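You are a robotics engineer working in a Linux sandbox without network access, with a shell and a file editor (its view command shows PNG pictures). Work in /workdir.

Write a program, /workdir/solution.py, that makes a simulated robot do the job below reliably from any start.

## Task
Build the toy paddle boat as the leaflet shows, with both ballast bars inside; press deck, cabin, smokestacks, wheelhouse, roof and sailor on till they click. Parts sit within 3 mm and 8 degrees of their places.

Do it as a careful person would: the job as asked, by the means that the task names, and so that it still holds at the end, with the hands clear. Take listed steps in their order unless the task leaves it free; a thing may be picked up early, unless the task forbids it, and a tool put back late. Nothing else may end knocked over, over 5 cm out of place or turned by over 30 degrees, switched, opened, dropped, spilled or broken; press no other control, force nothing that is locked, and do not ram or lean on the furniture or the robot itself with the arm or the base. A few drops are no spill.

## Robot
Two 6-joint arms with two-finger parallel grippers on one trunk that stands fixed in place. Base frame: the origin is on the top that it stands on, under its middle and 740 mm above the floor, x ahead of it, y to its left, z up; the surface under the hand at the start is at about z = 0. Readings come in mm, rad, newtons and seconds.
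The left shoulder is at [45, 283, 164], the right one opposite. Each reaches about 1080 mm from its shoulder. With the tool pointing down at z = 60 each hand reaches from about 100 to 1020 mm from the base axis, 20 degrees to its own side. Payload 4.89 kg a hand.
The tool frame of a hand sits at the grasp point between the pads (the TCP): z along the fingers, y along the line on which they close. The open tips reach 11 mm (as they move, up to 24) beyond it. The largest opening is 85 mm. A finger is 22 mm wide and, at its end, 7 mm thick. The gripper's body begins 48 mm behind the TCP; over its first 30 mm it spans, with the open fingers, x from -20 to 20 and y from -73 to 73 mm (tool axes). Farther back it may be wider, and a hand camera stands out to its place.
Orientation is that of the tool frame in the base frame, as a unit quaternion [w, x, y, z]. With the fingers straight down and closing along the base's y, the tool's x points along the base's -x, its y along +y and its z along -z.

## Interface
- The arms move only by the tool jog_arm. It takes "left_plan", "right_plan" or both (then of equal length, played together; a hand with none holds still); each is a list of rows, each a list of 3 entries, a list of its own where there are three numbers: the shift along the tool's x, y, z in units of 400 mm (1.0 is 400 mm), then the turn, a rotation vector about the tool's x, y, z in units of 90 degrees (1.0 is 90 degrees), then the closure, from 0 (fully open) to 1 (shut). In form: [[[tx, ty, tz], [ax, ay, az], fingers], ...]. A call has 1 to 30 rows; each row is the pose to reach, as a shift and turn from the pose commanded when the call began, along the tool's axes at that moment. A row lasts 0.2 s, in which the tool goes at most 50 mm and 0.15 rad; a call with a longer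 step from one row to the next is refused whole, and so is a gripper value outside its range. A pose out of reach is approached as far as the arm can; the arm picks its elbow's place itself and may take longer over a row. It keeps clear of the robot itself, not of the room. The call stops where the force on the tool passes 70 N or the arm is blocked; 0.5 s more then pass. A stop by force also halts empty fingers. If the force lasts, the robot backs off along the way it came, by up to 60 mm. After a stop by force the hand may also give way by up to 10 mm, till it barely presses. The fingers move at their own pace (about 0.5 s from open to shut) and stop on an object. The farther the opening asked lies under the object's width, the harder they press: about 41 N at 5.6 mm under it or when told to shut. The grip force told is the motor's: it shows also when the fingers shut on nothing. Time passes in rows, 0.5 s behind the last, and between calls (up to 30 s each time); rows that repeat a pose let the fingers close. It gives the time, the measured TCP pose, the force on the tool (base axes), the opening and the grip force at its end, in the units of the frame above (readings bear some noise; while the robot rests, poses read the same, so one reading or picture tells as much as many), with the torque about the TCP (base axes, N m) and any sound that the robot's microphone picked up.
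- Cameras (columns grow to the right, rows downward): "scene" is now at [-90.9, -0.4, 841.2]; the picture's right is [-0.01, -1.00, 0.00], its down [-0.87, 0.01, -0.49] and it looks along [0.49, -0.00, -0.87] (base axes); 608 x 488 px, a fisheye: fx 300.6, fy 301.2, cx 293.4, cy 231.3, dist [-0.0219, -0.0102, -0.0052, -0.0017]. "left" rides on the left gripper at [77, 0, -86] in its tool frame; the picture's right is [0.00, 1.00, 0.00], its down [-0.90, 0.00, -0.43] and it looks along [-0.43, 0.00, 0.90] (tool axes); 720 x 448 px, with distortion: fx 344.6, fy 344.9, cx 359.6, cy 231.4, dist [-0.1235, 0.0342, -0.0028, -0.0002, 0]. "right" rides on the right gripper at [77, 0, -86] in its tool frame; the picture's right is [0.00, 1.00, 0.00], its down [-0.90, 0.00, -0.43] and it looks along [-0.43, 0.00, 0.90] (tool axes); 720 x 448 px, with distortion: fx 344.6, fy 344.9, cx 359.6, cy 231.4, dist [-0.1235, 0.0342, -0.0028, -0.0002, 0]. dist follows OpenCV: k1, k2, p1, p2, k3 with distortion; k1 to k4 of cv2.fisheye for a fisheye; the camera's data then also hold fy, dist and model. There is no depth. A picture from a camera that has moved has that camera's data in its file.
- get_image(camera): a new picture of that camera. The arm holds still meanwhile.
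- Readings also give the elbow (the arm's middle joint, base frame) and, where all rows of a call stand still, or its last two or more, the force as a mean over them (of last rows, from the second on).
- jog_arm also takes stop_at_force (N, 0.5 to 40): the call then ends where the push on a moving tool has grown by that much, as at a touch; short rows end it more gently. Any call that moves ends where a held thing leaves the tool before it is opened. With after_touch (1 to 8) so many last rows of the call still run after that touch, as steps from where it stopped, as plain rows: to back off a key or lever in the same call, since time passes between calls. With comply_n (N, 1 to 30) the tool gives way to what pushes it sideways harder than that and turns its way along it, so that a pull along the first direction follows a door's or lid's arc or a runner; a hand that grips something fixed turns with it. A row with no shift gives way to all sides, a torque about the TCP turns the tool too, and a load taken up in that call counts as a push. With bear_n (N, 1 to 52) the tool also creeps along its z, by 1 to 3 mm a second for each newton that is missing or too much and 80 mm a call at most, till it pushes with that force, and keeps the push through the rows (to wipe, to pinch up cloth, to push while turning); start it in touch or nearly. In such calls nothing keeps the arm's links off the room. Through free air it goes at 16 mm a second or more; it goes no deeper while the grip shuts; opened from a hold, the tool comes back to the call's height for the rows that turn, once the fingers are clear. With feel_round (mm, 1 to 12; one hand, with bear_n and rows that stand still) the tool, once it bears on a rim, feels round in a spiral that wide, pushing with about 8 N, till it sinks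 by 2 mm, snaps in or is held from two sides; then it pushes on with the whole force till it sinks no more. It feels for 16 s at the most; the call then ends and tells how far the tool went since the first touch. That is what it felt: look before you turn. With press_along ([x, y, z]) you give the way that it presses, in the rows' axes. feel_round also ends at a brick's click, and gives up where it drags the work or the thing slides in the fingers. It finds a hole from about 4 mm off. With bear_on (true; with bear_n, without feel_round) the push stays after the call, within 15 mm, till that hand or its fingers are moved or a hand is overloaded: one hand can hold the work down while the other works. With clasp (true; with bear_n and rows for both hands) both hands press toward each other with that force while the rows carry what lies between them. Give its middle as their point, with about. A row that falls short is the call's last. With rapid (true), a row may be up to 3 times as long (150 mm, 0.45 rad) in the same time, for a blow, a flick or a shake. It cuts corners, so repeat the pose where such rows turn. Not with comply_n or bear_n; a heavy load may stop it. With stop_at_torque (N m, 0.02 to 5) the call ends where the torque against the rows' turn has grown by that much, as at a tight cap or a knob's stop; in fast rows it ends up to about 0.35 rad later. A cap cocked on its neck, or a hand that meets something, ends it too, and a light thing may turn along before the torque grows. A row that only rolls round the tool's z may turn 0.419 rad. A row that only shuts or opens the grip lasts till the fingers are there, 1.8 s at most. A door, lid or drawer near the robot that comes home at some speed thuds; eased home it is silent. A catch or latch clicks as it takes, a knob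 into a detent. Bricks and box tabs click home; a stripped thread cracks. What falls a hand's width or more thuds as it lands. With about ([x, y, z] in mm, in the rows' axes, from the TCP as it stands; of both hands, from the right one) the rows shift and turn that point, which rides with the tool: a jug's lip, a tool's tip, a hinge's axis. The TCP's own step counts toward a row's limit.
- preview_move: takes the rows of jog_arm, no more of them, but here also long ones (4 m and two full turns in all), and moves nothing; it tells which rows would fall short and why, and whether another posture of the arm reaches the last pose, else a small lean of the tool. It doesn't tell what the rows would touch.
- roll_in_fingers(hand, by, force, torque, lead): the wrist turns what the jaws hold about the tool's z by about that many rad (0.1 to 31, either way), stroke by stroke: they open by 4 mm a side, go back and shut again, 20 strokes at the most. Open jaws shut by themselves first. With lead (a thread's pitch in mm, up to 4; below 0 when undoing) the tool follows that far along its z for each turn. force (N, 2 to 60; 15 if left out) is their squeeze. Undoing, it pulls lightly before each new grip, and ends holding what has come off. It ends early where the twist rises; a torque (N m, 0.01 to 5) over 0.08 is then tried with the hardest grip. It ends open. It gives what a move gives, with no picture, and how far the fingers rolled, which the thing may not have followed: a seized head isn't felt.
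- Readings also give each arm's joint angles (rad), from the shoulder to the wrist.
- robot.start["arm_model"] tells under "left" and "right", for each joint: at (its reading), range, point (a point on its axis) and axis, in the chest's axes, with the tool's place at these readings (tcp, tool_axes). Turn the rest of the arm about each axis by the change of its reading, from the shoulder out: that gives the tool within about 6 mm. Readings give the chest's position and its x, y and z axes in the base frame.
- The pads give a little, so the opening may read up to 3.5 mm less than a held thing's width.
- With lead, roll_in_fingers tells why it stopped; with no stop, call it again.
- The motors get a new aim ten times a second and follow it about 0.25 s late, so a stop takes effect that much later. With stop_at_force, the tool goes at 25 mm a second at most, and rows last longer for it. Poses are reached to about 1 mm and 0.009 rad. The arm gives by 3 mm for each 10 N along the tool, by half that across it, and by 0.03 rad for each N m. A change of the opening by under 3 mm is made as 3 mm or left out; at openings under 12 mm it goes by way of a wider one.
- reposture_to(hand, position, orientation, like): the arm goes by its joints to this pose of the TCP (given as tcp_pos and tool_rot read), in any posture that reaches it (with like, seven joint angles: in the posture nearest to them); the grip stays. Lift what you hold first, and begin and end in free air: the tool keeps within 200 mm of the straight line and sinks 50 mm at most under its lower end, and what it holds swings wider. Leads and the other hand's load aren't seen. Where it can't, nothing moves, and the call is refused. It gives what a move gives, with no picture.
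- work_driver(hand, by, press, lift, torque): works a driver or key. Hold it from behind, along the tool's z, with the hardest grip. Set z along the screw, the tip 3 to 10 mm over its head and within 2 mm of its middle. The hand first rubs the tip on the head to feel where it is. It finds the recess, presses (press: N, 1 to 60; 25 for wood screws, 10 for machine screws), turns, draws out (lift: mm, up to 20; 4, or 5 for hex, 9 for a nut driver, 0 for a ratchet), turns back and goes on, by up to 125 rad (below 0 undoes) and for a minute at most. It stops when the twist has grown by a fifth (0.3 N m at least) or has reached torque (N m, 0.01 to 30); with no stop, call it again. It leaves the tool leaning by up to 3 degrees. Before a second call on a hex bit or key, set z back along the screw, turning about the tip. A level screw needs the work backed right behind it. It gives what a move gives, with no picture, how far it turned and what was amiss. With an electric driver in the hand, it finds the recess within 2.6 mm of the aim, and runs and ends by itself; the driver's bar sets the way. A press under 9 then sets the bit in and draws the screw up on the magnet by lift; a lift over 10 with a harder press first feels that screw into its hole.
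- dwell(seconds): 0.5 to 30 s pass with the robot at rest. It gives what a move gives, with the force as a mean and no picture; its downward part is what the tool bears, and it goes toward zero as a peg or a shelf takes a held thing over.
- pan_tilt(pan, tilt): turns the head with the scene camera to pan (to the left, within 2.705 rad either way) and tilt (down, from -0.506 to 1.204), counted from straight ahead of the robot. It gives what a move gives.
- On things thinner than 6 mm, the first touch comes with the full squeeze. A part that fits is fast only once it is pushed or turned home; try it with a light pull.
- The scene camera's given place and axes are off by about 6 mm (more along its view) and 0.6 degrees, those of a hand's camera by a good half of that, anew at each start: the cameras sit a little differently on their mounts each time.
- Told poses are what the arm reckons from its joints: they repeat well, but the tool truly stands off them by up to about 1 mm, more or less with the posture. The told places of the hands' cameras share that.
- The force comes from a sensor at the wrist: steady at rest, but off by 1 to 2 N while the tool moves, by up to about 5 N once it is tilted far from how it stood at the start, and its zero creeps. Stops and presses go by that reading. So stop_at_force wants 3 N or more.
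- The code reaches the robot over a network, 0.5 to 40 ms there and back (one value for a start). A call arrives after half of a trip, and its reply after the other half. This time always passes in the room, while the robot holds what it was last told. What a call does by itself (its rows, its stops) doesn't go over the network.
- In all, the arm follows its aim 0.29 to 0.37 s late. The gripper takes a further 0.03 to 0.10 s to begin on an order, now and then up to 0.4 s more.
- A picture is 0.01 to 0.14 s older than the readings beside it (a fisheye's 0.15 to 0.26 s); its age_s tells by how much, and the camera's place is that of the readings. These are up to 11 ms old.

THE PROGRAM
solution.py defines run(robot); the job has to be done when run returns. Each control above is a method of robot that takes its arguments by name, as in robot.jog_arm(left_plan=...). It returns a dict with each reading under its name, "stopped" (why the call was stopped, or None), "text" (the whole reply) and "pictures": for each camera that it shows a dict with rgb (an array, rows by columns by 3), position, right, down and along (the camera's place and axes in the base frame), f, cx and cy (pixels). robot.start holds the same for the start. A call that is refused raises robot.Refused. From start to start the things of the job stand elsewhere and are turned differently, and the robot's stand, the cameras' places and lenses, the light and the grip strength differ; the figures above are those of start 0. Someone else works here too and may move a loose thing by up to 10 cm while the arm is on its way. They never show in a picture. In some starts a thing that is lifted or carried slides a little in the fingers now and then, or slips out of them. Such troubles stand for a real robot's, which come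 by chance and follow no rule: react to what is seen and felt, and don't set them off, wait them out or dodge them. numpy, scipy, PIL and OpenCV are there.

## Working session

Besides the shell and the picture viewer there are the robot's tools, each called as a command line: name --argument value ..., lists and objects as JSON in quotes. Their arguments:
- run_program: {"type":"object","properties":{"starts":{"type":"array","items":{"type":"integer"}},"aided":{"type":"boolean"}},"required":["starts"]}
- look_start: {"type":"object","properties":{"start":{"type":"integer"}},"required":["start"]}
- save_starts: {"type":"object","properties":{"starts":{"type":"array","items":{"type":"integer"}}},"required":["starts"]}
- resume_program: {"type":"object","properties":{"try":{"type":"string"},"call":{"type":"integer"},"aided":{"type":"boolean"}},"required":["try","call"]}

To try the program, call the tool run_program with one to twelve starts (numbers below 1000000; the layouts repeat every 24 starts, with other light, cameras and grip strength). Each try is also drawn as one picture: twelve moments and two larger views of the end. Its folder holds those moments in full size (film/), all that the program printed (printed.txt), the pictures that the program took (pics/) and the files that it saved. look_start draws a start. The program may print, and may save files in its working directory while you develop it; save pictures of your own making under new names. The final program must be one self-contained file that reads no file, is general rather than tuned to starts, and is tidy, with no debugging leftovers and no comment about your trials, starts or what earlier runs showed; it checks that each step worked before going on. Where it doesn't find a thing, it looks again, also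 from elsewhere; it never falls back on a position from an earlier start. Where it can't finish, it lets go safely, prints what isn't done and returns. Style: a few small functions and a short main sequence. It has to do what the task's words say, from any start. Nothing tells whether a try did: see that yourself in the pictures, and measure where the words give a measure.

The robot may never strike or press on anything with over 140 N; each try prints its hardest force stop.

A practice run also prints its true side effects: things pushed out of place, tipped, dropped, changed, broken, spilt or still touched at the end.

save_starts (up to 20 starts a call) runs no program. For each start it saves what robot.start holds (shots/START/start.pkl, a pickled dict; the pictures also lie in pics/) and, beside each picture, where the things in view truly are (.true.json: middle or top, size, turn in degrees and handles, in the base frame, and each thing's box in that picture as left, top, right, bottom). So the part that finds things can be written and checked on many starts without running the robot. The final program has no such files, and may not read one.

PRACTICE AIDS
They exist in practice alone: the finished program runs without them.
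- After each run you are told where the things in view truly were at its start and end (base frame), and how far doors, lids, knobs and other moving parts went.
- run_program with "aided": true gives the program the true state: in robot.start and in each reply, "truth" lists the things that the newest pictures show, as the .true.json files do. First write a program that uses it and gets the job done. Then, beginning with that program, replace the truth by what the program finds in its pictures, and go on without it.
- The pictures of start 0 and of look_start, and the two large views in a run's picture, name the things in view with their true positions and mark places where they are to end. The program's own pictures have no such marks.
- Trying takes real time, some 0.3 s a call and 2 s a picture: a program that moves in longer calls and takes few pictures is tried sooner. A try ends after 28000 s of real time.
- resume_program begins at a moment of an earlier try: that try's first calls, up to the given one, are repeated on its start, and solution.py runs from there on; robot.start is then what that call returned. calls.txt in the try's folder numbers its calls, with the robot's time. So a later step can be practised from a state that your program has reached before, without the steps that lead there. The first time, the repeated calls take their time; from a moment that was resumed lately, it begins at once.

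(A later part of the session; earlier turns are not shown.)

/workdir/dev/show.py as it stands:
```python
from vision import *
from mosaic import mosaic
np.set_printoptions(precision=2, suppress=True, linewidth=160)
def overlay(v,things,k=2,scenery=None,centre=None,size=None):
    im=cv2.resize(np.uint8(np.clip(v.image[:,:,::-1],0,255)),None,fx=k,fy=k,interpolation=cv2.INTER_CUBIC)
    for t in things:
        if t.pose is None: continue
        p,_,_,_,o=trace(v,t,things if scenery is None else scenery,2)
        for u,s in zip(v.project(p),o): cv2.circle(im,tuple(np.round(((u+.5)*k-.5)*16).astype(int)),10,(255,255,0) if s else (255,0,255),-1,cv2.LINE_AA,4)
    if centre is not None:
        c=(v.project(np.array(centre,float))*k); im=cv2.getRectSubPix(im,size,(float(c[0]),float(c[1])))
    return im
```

```bash
cd /workdir; dev/lg 14:19 | sed -n '26,$p' | grep -v '  boat\| boat \[' | cut -c1-190 | head -190
```

```text
#37 plan ballast bar 13.9 13.9
#40 P11 hover ballast bar [0.96 1. 1. ] ERR [-0.5 0.4 -0. ]
#43 closed [ 0.72 -0.04 -0.16] 13.9
#47 P12 grip ballast bar [-0.01 -0.45 -0.17 -0.77] free [-0.79 0.93 -0.11] edges [0.64 0.73 0.72] paint/shown [0.78 1. ]
#47  ERR [-0.8 0.2 -0. ]
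#50 P13 grip ballast bar [ 0.02 -0.2 -0.17 -0.38] free [ 1.84 -2.74 -2.12] edges [0.92 0.9 0.93] paint/shown [0.96 1. ]
#50  ERR [-0.2 0. 0.1]
#53 down 1.1 False
#60 examine ballast bar 0.94 ERR [-0.3 0.9 0.1]
#66 P16 P17 examine ballast bar 0.86 ERR [-0.6 0.8 -0. ]
#66 plan ballast bar 13.1 13.1
#69 P18 hover ballast bar [0.38 0.97 1. ] ERR [-0.6 0.8 -0. ]
#72 closed [-0.29 0.3 0.73] 13.9
#76 P19 grip ballast bar [-0.04 0.31 -0.9 -1.44] free [-3.19 3.76 1.97] edges [0.57 0.58 0.7 ] paint/shown [0.64 1. ]
#76  ERR [-0.5 0.9 -0.1]
#79 P20 grip ballast bar [-0.03 -0.21 -0.77 -1.02] free [-1.89 1.95 0.99] edges [0.64 0.79 0.84] paint/shown [0.92 1. ]
#79  ERR [-0.1 1.2 0.5]
#82 down 0.1 False
#89 examine ballast bar 0.93 ERR [-0.8 0.4 -0.1]
#96 P23 P24 examine paddle wheel 0.73 ERR [ 0.3 0.1 -0.2]
#96 plan paddle wheel 11.9 11.9
#99 P25 hover paddle wheel [0.61 0.92 0.94] ERR [ 0.3 0.1 -0.2]
#102 closed [-0.24 -0.23 -0.08] 40.0
#107 P26 grip paddle wheel [ 0.04 -0.63 -0.63 -0.88] free [-0.07 -0.64 -1.61] edges [0.24 0.45 0.44] paint/shown [0.83 0.78]
#107  ERR [-0.1 0.3 -0.4]
#110 P27 grip paddle wheel [ 0.02 -0.35 -0.16 -0.66] free [ 0.6 -0.26 1.18] edges [0.36 0.45 0.45] paint/shown [0.82 0.77]
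#110  ERR [-0.2 0.3 -0.5]
#113 down 0.5 False
#120 examine paddle wheel 0.66 ERR [ 0.3 -0.8 -1.2]
#126 P30 P31 examine deck 0.76 ERR [-0.1 0.3 -0.6] yaw 0.1
#126 plan deck 1.2 1.2
#129 P32 hover deck [0.64 1. 0.44] ERR [-0.1 0.3 -0.6] yaw 0.1
#132 closed [-0.76 -0.25 0.94] 29.9
#137 P33 grip deck [ 0.42 -0.03 0.51 -0.54] free [ 0.64 0.49 -0.31] edges [0.4 0.69 0.72] paint/shown [0.83 0.34]
#137  ERR [-0.2 0.4 -0.4] yaw 0.2
#140 P34 grip deck [ 0.21 -0.08 0.59 -0.32] free [ 0.3 0.58 -0.22] edges [0.51 0.72 0.74] paint/shown [0.93 0.33]
#140  ERR [-0.3 0.2 -0.3] yaw 0.2
#143 down 1.1 False
#150 examine deck 0.62 ERR [ 0.2 0.7 -1. ] yaw 0.1
#154 touch 1.2
 #158 [339s] jog_arm r4 {'bear_n': 32} t=315 [560.4 -78.6 81.3] F=[-5.3 -3.3 32. ] w=0.0 g=21.0 heard: snap
#158 pressed deck True 52
#164 P37 P38 examine cabin 0.62 ERR [-0.4 0.7 -0.1] yaw 0.5
#164 plan cabin 7.3 7.3
#167 P39 hover cabin [0.6 0.87 0.87] ERR [-0.4 0.7 -0.1] yaw 0.5
#170 closed [ 0.29 -0.61 -0.09] 46.1
#175 P40 grip cabin [ 0.24 -0.18 0.36 -0.13] free [ 0.38 0.2 -0.12] edges [0.45 0.61 0.61] paint/shown [0.8 0.87]
#175  ERR [-0.5 0.3 0.5] yaw -0.0
#178 P41 grip cabin [ 0.23 -0.25 0.3 -0.17] free [ 0.38 0.11 -0.18] edges [0.42 0.6 0.6 ] paint/shown [0.84 0.87]
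#178  ERR [-0.8 0.6 -0.3] yaw 0.4
#181 down 1.9 False
#188 examine cabin 0.61 ERR [-0.5 0.4 -0.2] yaw 0.6
#192 touch 0.6
 #195 [438s] jog_arm r4 {'bear_n': 25} t=392 [560.7 -96.2 96.3] F=[-3.8 -2.1 24.7] w=0.0 g=20.6 heard: snap
#195 pressed cabin True 52
#202 P44 P45 examine smokestack 0.83 ERR [-1.3 1.2 -0.1]
#202 plan smokestack 36.7 36.7
#208 P46 left view [559.6 -66.26 5.46] [0.86 0.76 0.03]
#208  rms [0.08]
#208 left calib [ 0.78 1.23 -2.61 -1.29 0.88 0.03] [559.93 -66.08 9.01] 90.14
#212 P47 left view [561.11 -67.95 8.62] [0.85 0.73 0.03]
#212  rms [0.05 0.08]
#212 left calib [ 0.13 1.56 -2.96 -2.67 0.31 -0.29] [560.58 -67.01 9.01] 90.14
#215 P48 left view [560.82 -66.54 9.28] [0.84 0.81 0.04]
#215  rms [0.07 0.25 0.27]
#215 left calib [ 0.3 0.93 -3.2 -5.12 0.04 0.35] [560.73 -66.9 9.01] 90.06
#219 P49 left view [560.93 -64.51 8.55] [0.3 0.63 0.03]
#219  rms [0.89 0.49 0.63 1.35]
#219 left calib [ -4.48 1.23 -3.01 -2.99 18.29 -13. ] [560.34 -65.87 9.01] 91.34
#222 P50 hover smokestack [0.11 0.66 0.9 ] ERR [-1.3 1.2 -0.1]
#225 closed [-0.67 0.05 -0.12] 15.6
#231 P51 grip smokestack [-0.02 -0.91 -0.45 0.81] free [-2.37 -4.91 -0.03] edges [0.18 0.29 0.42] paint/shown [0.5 0.92]
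#231  ERR [-0.5 0.6 -0.7]
#234 P52 grip smokestack [-0.03 -0.93 -0.57 0.77] free [-2.17 -4.34 -0.41] edges [0.2 0.33 0.43] paint/shown [0.51 0.92]
#234  ERR [ 0. 0.5 -0.7]
#237 down 1.0 False
#244 examine smokestack 0.36 ERR [ 2.2 -0.3 -0.9]
#248 touch 1.4
 #251 [571s] jog_arm l4 {'bear_n': 25} t=522 [ 574.8 -115.7 136.9] F=[-2.4 4.3 24.1] w=0.0 g=21.2 heard: snap
#251 pressed smokestack True 52
#257 P55 P56 examine smokestack 0.7 ERR [-1. -1.7 -0.1]
#257 plan smokestack 32.2 32.2
#260 P57 hover smokestack [0.29 0.94 0.88] ERR [-1. -1.7 -0.1]
#263 closed [-0.03 0.14 0.05] 16.0
#268 P58 grip smokestack [ 0.09 -2.13 0.42 -0.48] free [ 1.57 0.43 -2.12] edges [0.22 0.57 0.6 ] paint/shown [0.67 0.87]
#268  ERR [ 1.8 -1.4 0.3]
#272 P59 grip smokestack [ 0.04 -0.39 0.2 0.33] free [0.9 0.22 0.27] edges [0.54 0.72 0.72] paint/shown [0.83 0.75]
#272  ERR [ 1.9 -2. -0.1]
#275 down 7.3 True
#278 down 8.6 True
#281 down 6.0 True
#284 down 8.4 True
#287 down 6.1 True
#290 down 8.4 True
#293 down 7.8 True
#294 SETBACK the smokestack does not go into its place
#297 P60 grip smokestack [-0.3 -0.16 -1.51 0.46] free [-0.56 -0.63 -0.82] edges [0.46 0.76 0.81] paint/shown [0.97 0.75]
#297  ERR [ 3. -0.2 -1.4]
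#301 P61 grip smokestack [-0.05 -0.21 0.9 -0.13] free [-0.14 1.1 -1.46] edges [0.78 0.81 0.8 ] paint/shown [0.98 0.75]
#301  ERR [ 2.1 0.1 -0.9]
#304 down -0.7 False
#312 P62 P63 examine smokestack 0.63 ERR [ 0. -3.1 4.7]
#312 plan smokestack 26.0 26.0
#315 P64 hover smokestack [0.07 0.39 0.92] ERR [ 0. -3.1 4.7]
#315 SETBACK the smokestack has been moved
#323 P65 P66 examine smokestack 0.72 ERR [ 0.3 -2.3 -0.1]
#323 plan smokestack 30.4 30.4
#326 P67 hover smokestack [0.02 0.8 0.88] ERR [ 0.3 -2.3 -0.1]
#329 closed [0.25 0.25 0.15] 15.6
#334 P68 grip smokestack [ 0.05 -2.03 2.45 -0.98] free [4.3 1.98 3.86] edges [0.03 0.59 0.74] paint/shown [0.73 0.84]
#334  ERR [ 1.9 -1.6 0.5]
#338 P69 grip smokestack [ 0.05 -0.66 -0.12 -0.11] free [ 3.9 -0.64 4.99] edges [0.46 0.72 0.79] paint/shown [0.87 0.76]
#338  ERR [ 0.7 -1.8 0.4]
#341 down 5.9 True
#344 down 7.0 True
#347 down 1.8 True
#354 examine smokestack 0.42 ERR [ 0.8 -2.6 -2.1]
#358 touch 1.3
 #360 [811s] jog_arm l4 {'bear_n': 18} t=722 [ 550.1 -117.4 136.9] F=[-2. 2.7 16.5] w=0.0 g=21.1 heard: snap
#360 pressed smokestack True 52
#366 P72 P73 examine wheelhouse 0.77 ERR [-1.4 -0.2 -0.8] yaw 0.7
#366 plan wheelhouse 2.5 2.5
#369 P74 hover wheelhouse [0.02 0.77 0.9 ] ERR [-1.4 -0.2 -0.8] yaw 0.7
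#372 closed [ 0.44 0.33 -0.12] 34.3
#376 P75 grip wheelhouse [ 0.32 -2.2 0.93 -3.73] free [ 1.63 -0.57 -4.9 ] edges [0.05 0.44 0.65] paint/shown [0.79 0.87]
#376  ERR [ 2.6 -1.4 0.4] yaw 0.6
#380 P76 grip wheelhouse [ 0.3 -0.14 -0.61 -0.51] free [ 1.13 -1.68 -0.99] edges [0.45 0.53 0.61] paint/shown [0.78 0.86]
#380  ERR [ 2.8 -1.5 1.3] yaw 1.3
#383 down 3.2 True
#386 down 9.2 True
#389 down 9.0 True
#392 down 8.2 True
#395 down 8.6 True
#398 down 7.4 True
#401 down 9.2 True
#402 SETBACK the wheelhouse does not go into its place
#405 P77 grip wheelhouse [ 0.28 -0.36 -0.61 -1.1 ] free [ 0.8 -1.34 -1.25] edges [0.47 0.64 0.66] paint/shown [0.9 0.86]
#405  ERR [ 2.9 -0.1 0.3] yaw 1.0
#409 P78 grip wheelhouse [ 0.3 -0.53 -0.59 -0.91] free [ 0.99 -1.54 -1.13] edges [0.34 0.53 0.58] paint/shown [0.85 0.86]
#409  ERR [ 2.2 -1.7 1. ] yaw 0.8
#412 down 2.2 True
#419 P79 P80 examine wheelhouse 0.53 ERR [-1. -1.7 -0.8] yaw 1.4
#419 plan wheelhouse 2.0 2.0
#422 P81 hover wheelhouse [0.37 0.85 0.89] ERR [-1. -1.7 -0.8] yaw 1.4
#425 closed [ 0.32 -0.78 -0.03] 34.0
#429 P82 grip wheelhouse [-0.32 -2.03 -0.78 0.23] free [-1.11 0.28 -0.56] edges [0.07 0.58 0.65] paint/shown [0.57 0.88]
#429  ERR [-2. -1.7 -1.2] yaw 0.7
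#433 P83 grip wheelhouse [-0.31 0.02 0.34 -0.29] free [-0.97 1.17 -0.68] edges [0.54 0.59 0.61] paint/shown [0.59 0.86]
#433  ERR [-1.8 -2. -1.6] yaw 0.7
#436 down 5.7 True
#439 down 6.6 True
#442 down 6.4 True
#445 down 6.7 True
#448 down 1.1 False
#455 examine wheelhouse 0.46 ERR [-1.9 -1.4 -3. ] yaw 0.7
#459 touch 1.7
 #462 [1018s] jog_arm l4 {'bear_n': 25} t=883 [560.2 -75.5 127.9] F=[-4.1 3.5 23.9] w=0.0 g=21.0 heard: snap
#462 pressed wheelhouse True 52
#469 P86 P87 examine roof 0.53 ERR [1.8 1.1 1. ] yaw 0.7
#469 plan roof 6.7 6.7
#472 P88 hover roof [0.12 0.92 1. ] ERR [1.8 1.1 1. ] yaw 0.7
#475 closed [-0.18 0.35 0.34] 40.0
#479 P89 grip roof [-0.04 -2.41 -1.74 -1.94] free [-0.77 -0.57 -0.95] edges [0.11 0.82 0.7 ] paint/shown [0.93 0.99]
#479  ERR [ 2.7 0.9 -0.9] yaw 0.3
#483 P90 grip roof [-0.23 0.06 -0.16 -0.25] free [-0.82 0.84 0.53] edges [0.71 0.84 0.88] paint/shown [0.98 0.96]
#483  ERR [ 2.6 1. -1.6] yaw 0.8
#486 down 4.5 True
#489 down 4.0 True
#492 down 4.4 True
#495 down 0.6 False
#502 examine roof 0.73 ERR [-0.6 -1.6 -0.4] yaw 1.0
#502 plan roof 4.3 4.3
#505 P93 hover roof [0.44 0.84 1. ] ERR [-0.6 -1.6 -0.4] yaw 1.0
#508 closed [ 0.34 0.75 -0.2 ] 40.0
#512 P94 grip roof [-0.19 -2.34 -1.22 -2.6 ] free [-0.93 -0.07 -1.76] edges [0.22 0.71 0.79] paint/shown [0.82 0.99]
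#512  ERR [-1.8 -1.8 -1.8] yaw 0.9
#516 P95 grip roof [-0.2 0.26 1.19 0.19] free [-0.56 1.81 0.72] edges [0.44 0.82 0.82] paint/shown [0.82 0.95]
#516  ERR [-1.7 -1.4 -2.4] yaw 0.3
#519 down 4.2 True
#522 down 4.7 True
#525 down 3.8 True
#528 down 4.6 True
#531 down 0.7 False
#538 examine roof 0.7 ERR [-1.3 -1.6 -0.2] yaw 1.0
#542 touch 2.0
 #544 [1176s] jog_arm l4 {'bear_n': 18} t=1016 [558.5 -75.6 131.8] F=[-3.6 2.4 18.4] w=0.0 g=21.3 heard: snap
#544 pressed roof True 52
#551 examine life ring 0.45 ERR [ 2.7 -1.4 -0.5]
#551 plan life ring 12.7 12.7
#554 P100 hover life ring [0.14 0.61 0.89] ERR [ 2.7 -1.4 -0.5]
```

```bash
cd /workdir; ls; wc -l dev/*.py; ls runs 2>/dev/null | tail
```

```text
dev
pics
runs
shots
solution.py
start0
v
   127 dev/arm.py
    40 dev/ba.py
    31 dev/base.py
   163 dev/cell.py
    11 dev/devsolution.py
    37 dev/exp.py
   116 dev/finder.py
    98 dev/fit0.py
   181 dev/geo.py
   197 dev/job.py
    27 dev/look.py
    13 dev/mosaic.py
   212 dev/motion.py
    22 dev/ortho.py
   117 dev/parts.py
    40 dev/parts_param.py
   130 dev/plan.py
    37 dev/reach.py
    12 dev/show.py
    35 dev/spy.py
    20 dev/t_bar.py
    17 dev/t_barsize.py
    36 dev/t_close.py
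    18 dev/t_col.py
    14 dev/t_dbg.py
    24 dev/t_find.py
    11 dev/t_hull.py
    40 dev/t_plan.py
    27 dev/t_scene.py
    15 dev/t_survey.py
   200 dev/vision.py
  2068 total
011_start12
012_start1
012_start10
012_start18
012_start2
012_start22
012_start4
013_start19
014_start10
014_start19
```

```bash
cd /workdir/dev; cat geo.py parts.py
```

```text
import copy
import itertools
from functools import cache, cached_property

import cv2
import numpy as np
from scipy.optimize import least_squares
from scipy.spatial import cKDTree
from scipy.spatial.transform import Rotation

# ---------------------------------------------------------------- geometry
# Lengths are in mm; poses are 4 x 4 matrices.

X, Y, Z = np.eye(3)


def pose(position=(0, 0, 0), rotation=np.eye(3)):
    matrix = np.eye(4)
    matrix[:3, :3], matrix[:3, 3] = rotation, position
    return matrix


def shift(x=0.0, y=0.0, z=0.0):
    return pose((x, y, z))


def turn(axis, degrees):
    return pose(rotation=cv2.Rodrigues(np.radians(degrees) * np.asarray(axis, float))[0])


def twist(step):
    """The pose for a shift (mm) and a rotation vector (rad)."""
    return pose(step[:3], cv2.Rodrigues(np.array(step[3:], float))[0])


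def untwist(matrix):
    return np.r_[matrix[:3, 3], Rotation.from_matrix(matrix[:3, :3]).as_rotvec()]


def inv(matrix):
    return pose(-matrix[:3, :3].T @ matrix[:3, 3], matrix[:3, :3].T)


def apply(matrix, points):
    return np.asarray(points, float) @ matrix[:3, :3].T + matrix[:3, 3]


def norm(vectors):
    return np.linalg.norm(vectors, axis=-1)


def unit(vectors):
    return vectors / (norm(vectors)[..., None] + 1e-12)


def angle(a, b):
    return np.degrees(np.arccos(np.clip(unit(a) @ unit(b), -1, 1)))


def heading(matrix):
    return np.degrees(np.arctan2(matrix[1, 0], matrix[0, 0]))


def first(option):
    return option[0]


def cheapest(bounds, rate):
    """The least of the (cost, option) pairs rate(k), whose costs are at least bounds[k]."""
    best = np.inf, None
    for k in np.argsort(bounds):
        if bounds[k] >= best[0]:
            break
        best = min(best, rate(k), key=first)
    return best


def circle(radius, x=0.0, y=0.0, corners=24):
    a = np.arange(corners) * 2 * np.pi / corners
    return np.c_[x + radius * np.cos(a), y + radius * np.sin(a)]


def rectangle(half_x, half_y, x=0.0, y=0.0, radius=0.0):
    arc = np.radians([0, 22.5, 45, 67.5, 90] if radius else [0])
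    return np.vstack([np.c_[x + sx * (half_x - radius) + radius * np.cos(arc + k * np.pi / 2),
                            y + sy * (half_y - radius) + radius * np.sin(arc + k * np.pi / 2)]
                      for k, (sx, sy) in enumerate([(1, 1), (-1, 1), (-1, -1), (1, -1)])])


def loft(colour, *levels, at=np.eye(4)):
    """A solid skinned over (outline, height[, colour from here on]) levels."""
    rings, colours = [], []
    for outline, height, *paint in levels:
        colour = paint[0] if paint else colour
        rings.append(apply(at, np.c_[outline, np.full(len(outline), height)]))
        colours.append(colour)
    return np.array(rings), colours


def prism(colour, outline, bottom, top, at=np.eye(4)):
    return loft(colour, (outline, bottom), (outline, top), at=at)


def lathe(colour, *profile, x=0.0, y=0.0, at=np.eye(4)):
    return loft(colour, *[(circle(r, x, y), *rest) for r, *rest in profile], at=at)


class Shape:
    """Triangles, edges and surface points of a set of lofts. Of a `shiny` one, pictures only show the top reliably."""

    def __init__(self, *lofts, shiny=False):
        self.shiny = shiny
        triangles, paints, edges, sides, colours = [], [], [], [], []
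        for rings, paint in lofts:
            ahead = np.roll(rings, -1, 1)
            up = unit(np.cross(rings[0], ahead[0]).sum(0))
            walls = unit(np.cross(ahead[1:] - rings[:-1], rings[1:] - ahead[:-1]))
            faces = np.concatenate([walls[:1] * 0 - up, walls, walls[:1] * 0 + up])
            tint = [COLOURS.index(c) for c in paint[:1] + paint]
            count = rings.shape[1]
            for k in range(len(rings)):
                edges.append(np.stack([rings[k], ahead[k]], 1))
                sides.append(np.stack([faces[k], faces[k + 1]], 1))
                colours += [tint[k:k + 2]] * count
            for k in range(len(walls)):
                edges.append(np.stack([rings[k], rings[k + 1]], 1))
                sides.append(np.stack([walls[k], np.roll(walls[k], 1, 0)], 1))
                colours += [[tint[k + 1]] * 2] * count
                triangles += [np.stack([rings[k], ahead[k], ahead[k + 1]], 1),
                              np.stack([rings[k], ahead[k + 1], rings[k + 1]], 1)]
                paints += [tint[k + 1]] * 2 * count
            for cap, colour in ((rings[0][::-1], tint[0]), (rings[-1], tint[-1])):
                triangles.append(np.stack([cap[2:] * 0 + cap[0], cap[1:-1], cap[2:]], 1))
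                paints += [colour] * (count - 2)
        self.triangles, self.paints = np.vstack(triangles), np.array(paints)
        self.edges, self.sides, self.colours = np.vstack(edges), np.vstack(sides), np.array(colours)
        self.corners = np.vstack([rings.reshape(-1, 3) for rings, _ in lofts])
        self.centre = (self.corners.min(0) + self.corners.max(0)) / 2
        self.radius = norm(self.corners - self.centre).max()
        self.painted = self.colours[:, 0] != self.colours[:, 1]
        self.creased = (self.sides[:, 0] * self.sides[:, 1]).sum(1) < 0.8
        self.edge_of, self.edge_points = self.sample_edges(spacing=1.2 + self.radius / 40)

    @cached_property
    def skin(self):
        return self.surface(spacing=1 + self.radius / 20)

    @cached_property
    def beacon(self):
        """The most telling colour and the middle of where it is."""
        points, _, colours = self.skin
        colour = (np.bincount(colours, minlength=len(COLOURS)) * np.where(np.arange(len(COLOURS)) < 5, 10, 1)).argmax()
        return colour, points[colours == colour].mean(0)

    @cached_property
    def cloud(self):
        """Points that stand for the shape as an obstacle, without the plate of the board."""
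        points, _, colours = self.surface(spacing=3.5)
        rims = self.edge_points[(self.creased & (self.colours[:, 0] != COLOURS.index("board")))[self.edge_of]]
        return np.vstack([points[colours != COLOURS.index("board")], rims])

    def sample_edges(self, spacing):
        lengths = norm(self.edges[:, 1] - self.edges[:, 0])
        counts = np.maximum(1, np.round(lengths / spacing)).astype(int)
        along = np.concatenate([(np.arange(n) + 0.5) / n for n in counts])[:, None]
        edge_of = np.repeat(np.arange(len(counts)), counts)
        return edge_of, self.edges[edge_of, 0] * (1 - along) + self.edges[edge_of, 1] * along

    def surface(self, spacing):
        """Points about `spacing` apart on the surface, with their normals and colours."""
        a, b, c = self.triangles.transpose(1, 0, 2)
        normals = np.cross(b - a, c - a)
        share = np.cumsum(norm(normals)) / 2 / spacing ** 2
        steps = np.arange(int(share[-1])) + 0.5
        which = np.searchsorted(share, steps)
        u, v = np.sqrt(steps * 0.7548777 % 1)[:, None], (steps * 0.5698403 % 1)[:, None]
        points = a[which] * (1 - u) + b[which] * u * (1 - v) + c[which] * u * v
        return points, unit(normals[which]), self.paints[which]


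COLOURS = ["red", "yellow", "orange", "green", "blue", "white", "black", "steel", "wood", "board"]
from geo import *

# ---------------------------------------------------------------- the toy, its board and the leaflet
# The boat's x runs to the bow. A part's z runs up from its foot, or along the bar and the wheel's axle.

BOARD_TOP = 9.0
LYING = turn(X, 90)


def boat_outline(inset=0.0):
    half = np.array([(91.8, 3), (85, 10.2), (67, 24.4), (42, 35.4), (12, 39.9), (-84, 39.9), (-89.8, 34)])
    outline = np.vstack([half, half[::-1] * [1, -1]])
    ahead = unit(np.roll(outline, -1, 0) - outline) @ [[0, 1], [-1, 0]]
    behind = np.roll(ahead, 1, 0)
    return outline + inset * (ahead + behind) / (1 + (ahead * behind).sum(1))[:, None]


def pocket(x):
    outer, inner = rectangle(23.4, 10.4, x), rectangle(21.2, 8.2, x)
    return loft("red", (outer, 4), (outer, 6.8), (inner, 6.8), (inner, 4.1))


def fork(y):
    profiles = ([(-134.4, 12.6), (-125.4, 12.6), (-125.4, 28.7), (-128.2, 31.7), (-134.4, 31.7)],
                [(-125.4, 12.6), (-118, 12.6), (-118, 21), (-125.4, 21)],
                [(-118, 12.6), (-89.8, 12.6), (-89.8, 31.7), (-115.2, 31.7), (-118, 28.7)])
    return [prism("red", profile, y - 2.9, y + 2.9, at=LYING) for profile in profiles]


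def stud(colour, radius, foot, top, x, y=0.0):
    return lathe(colour, (radius, foot), (radius, top - 1), (radius - 1, top), x=x, y=y)


HULL = Shape(loft("red", (boat_outline(), 0), (boat_outline(), 31.6), (boat_outline(2.7), 31.6), (boat_outline(2.7), 4)),
             pocket(-50), pocket(10), *fork(25.5), *fork(-25.5))
BEVELLED = np.array([(7, 6.5), (6.5, 7), (-6.5, 7), (-7, 6.5), (-7, -6.5), (-6.5, -7), (6.5, -7), (7, -6.5)])
BAR = Shape(loft("steel", (BEVELLED * 0.93, -20), (BEVELLED, -19.5), (BEVELLED, 19.5), (BEVELLED * 0.93, 20)), shiny=True)
WHEEL = Shape(lathe("yellow", (3, -31), (3, -20), (18.8, -20), (18.8, -17), (3, -17),
                    (3, 17), (18.8, 17), (18.8, 20), (3, 20), (3, 31)))
DECK = Shape(prism("yellow", boat_outline(3.3), 0, 5.1), prism("yellow", boat_outline(), 5.1, 8.7),
             prism("yellow", rectangle(27.7, 14.6, -26), 8.7, 21.1),
             stud("yellow", 3.85, 8.7, 15.7, -77), stud("yellow", 4.8, 8.7, 21.6, 30),
             lathe("yellow", (7.8, 8.7), (7.8, 24.9), (5.8, 24.9), (4.3, 23.4), (4.3, 9), x=60))
CABIN = Shape(prism("white", rectangle(37, 23, radius=3), 0, 27.7), prism("white", rectangle(8.6, 8.6, 19), 27.7, 35),
              stud("white", 4.3, 27.7, 35.7, -22, 11.5), stud("white", 4.3, 27.7, 35.7, -22, -11.5))
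STACK = Shape(lathe("red", (5, 8), (5.8, 0), (7.9, 0), (7.9, 31, "black"), (7.9, 39.8)))
WHEELHOUSE = Shape(prism("blue", rectangle(16.9, 16.9, radius=3), 0, 24.7), prism("blue", rectangle(6.6, 6.6), 24.7, 30.4))
ROOF = Shape(prism("green", rectangle(20, 20, radius=5), 0, 9.4))
RING = Shape(lathe("orange", (7.3, 0), (12.8, 0), (14.6, 1.8), (14.6, 7.2), (12.8, 9), (7.3, 9), (5.8, 7.5), (5.8, 1.5), (7.3, 0.01)))
SAILOR = Shape(lathe("blue", (8.3, 0), (8.3, 18.9), (4.3, 22, "wood"), (6.5, 24.2), (6.5, 31.9, "white"),
                     (7.7, 32), (7.7, 36), (6.2, 37)))
MAST = Shape(lathe("white", (4, 0), (4, 50.9, "green"), (7.4, 51), (7.4, 63), (4.5, 66)))

BOARD_SIZE = np.array([335.0, 140.0])
BOARD = Shape(prism("board", rectangle(*BOARD_SIZE, radius=10), -BOARD_TOP, 0),
              *[prism("wood", rectangle(10, 4, x, y), 0, 5) for x in (-25, 41) for y in (-5, 85)],
              *[prism("wood", rectangle(3, 23, x, -60), 0, 4) for x in (-254, -286)],
              prism("white", rectangle(49.5, 6.8, -272.5, -127.2), 0, 0.3),
              lathe("wood", (11, 0), (11, 16), (5, 16), (5, 1), x=45, y=-85))
HULL_ON_BOARD = shift(43.3, 40)
LEAFLET = Shape(prism("white", rectangle(210, 152, y=152), -1, 1, at=shift(y=-96) @ turn(X, 59.65)),
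                prism("white", rectangle(210, 96.5), 0, 3))


def floor(board, points, overhang=0):
    """The height of the board or the table under points."""
    return BOARD_TOP * (abs(apply(inv(board.pose), points)[..., :2]) < BOARD_SIZE + overhang).all(-1)


class Thing:
    def __init__(self, name, shape, pose=None):
        self.name, self.shape, self.pose = name, shape, pose

    def centre(self):
        return apply(self.pose, self.shape.centre)


class Part(Thing):
    """A loose part.

    seats:   its possible places in the hull's frame
    order:   how many turns about its z leave it looking the same; `reversible` if it may be turned end over end
    pinches: (frame on the line between the finger tips, closing along the frame's y; width) for each way to hold it
    entry:   how far above its seat it first meets the boat when it is off the mark
    button:  where to press it, if it clicks
    """

    def __init__(self, name, shape, seats, order, pinches, entry, button=None, reversible=False, lying=False):
        super().__init__(name, shape)
        self.seats, self.order, self.pinches, self.entry, self.button = seats, order, pinches, entry, button
        flips = [np.eye(4)] + [pose(shape.centre) @ turn(Y, 180) @ pose(-shape.centre)] * reversible
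        self.likenesses = np.array([flip @ turn(Z, 360 * k / order) for flip in flips for k in range(order)])
        self.reversible, self.seat, self.clicked = reversible, None, False
        self.rests = []
        for rest in [LYING] * lying + [turn(axis, degrees) for axis in (X, Y) for degrees in (0, 90, -90, 180)]:
            if all((self.likenesses[:, :3, :3] @ known[2, :3] @ rest[2, :3]).max() < 0.9 for known in self.rests):
                self.rests.append(pose(-apply(rest, shape.beacon[1]) * (1, 1, 0) - apply(rest, shape.corners).min(0) * Z) @ rest)


ROUND = 24


def kit():
    """The parts in the leaflet's order."""
    pockets = [shift(x, 0, 11) @ turn(Y, 90) for x in (-50, 10)]
    funnels = [shift(-48, y, 64) for y in (11.5, -11.5)]
    return [
        *[Part("ballast bar", BAR, pockets, 4, [(shift(z=z), 14) for z in (0, 8)], 3, reversible=True, lying=True) for _ in pockets],
        Part("paddle wheel", WHEEL, [shift(-121.7, 0, 24) @ LYING], ROUND, [(LYING @ shift(z=12), 40)], 10, reversible=True, lying=True),
        Part("deck", DECK, [shift(z=27)], 1, [(shift(x, 0, 13), 29.5) for x in (-12, -30)], 5, button=(-12, 0, 21.1)),
        Part("cabin", CABIN, [shift(-26, 0, 36)], 1, [(shift(z=13), 46), (shift(z=13) @ turn(Z, 90), 74)], 12, button=(-4, 0, 27.7)),
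        *[Part("smokestack", STACK, funnels, ROUND, [(shift(z=z), 16) for z in (22, 28)], 8, button=(0, 0, 39.8), lying=True) for _ in funnels],
        Part("wheelhouse", WHEELHOUSE, [shift(-7, 0, 64)], 4, [(shift(z=12), 34)], 7, button=(0, 0, 30.4)),
        Part("roof", ROOF, [shift(-7, 0, 89)], 4, [(shift(z=4), 40)], 6, button=(0, 0, 9.4)),
        Part("life ring", RING, [shift(30, 0, 36)], ROUND, [(shift(z=3.5), 29)], 12, reversible=True),
        Part("sailor", SAILOR, [shift(-77, 0, 36)], ROUND, [(shift(z=z), 16.5) for z in (10, 15)], 7, button=(0, 0, 37), lying=True),
        Part("mast", MAST, [shift(60, 0, 36)], ROUND, [(shift(z=54), 15), (shift(z=38), 8)], 16)]
```

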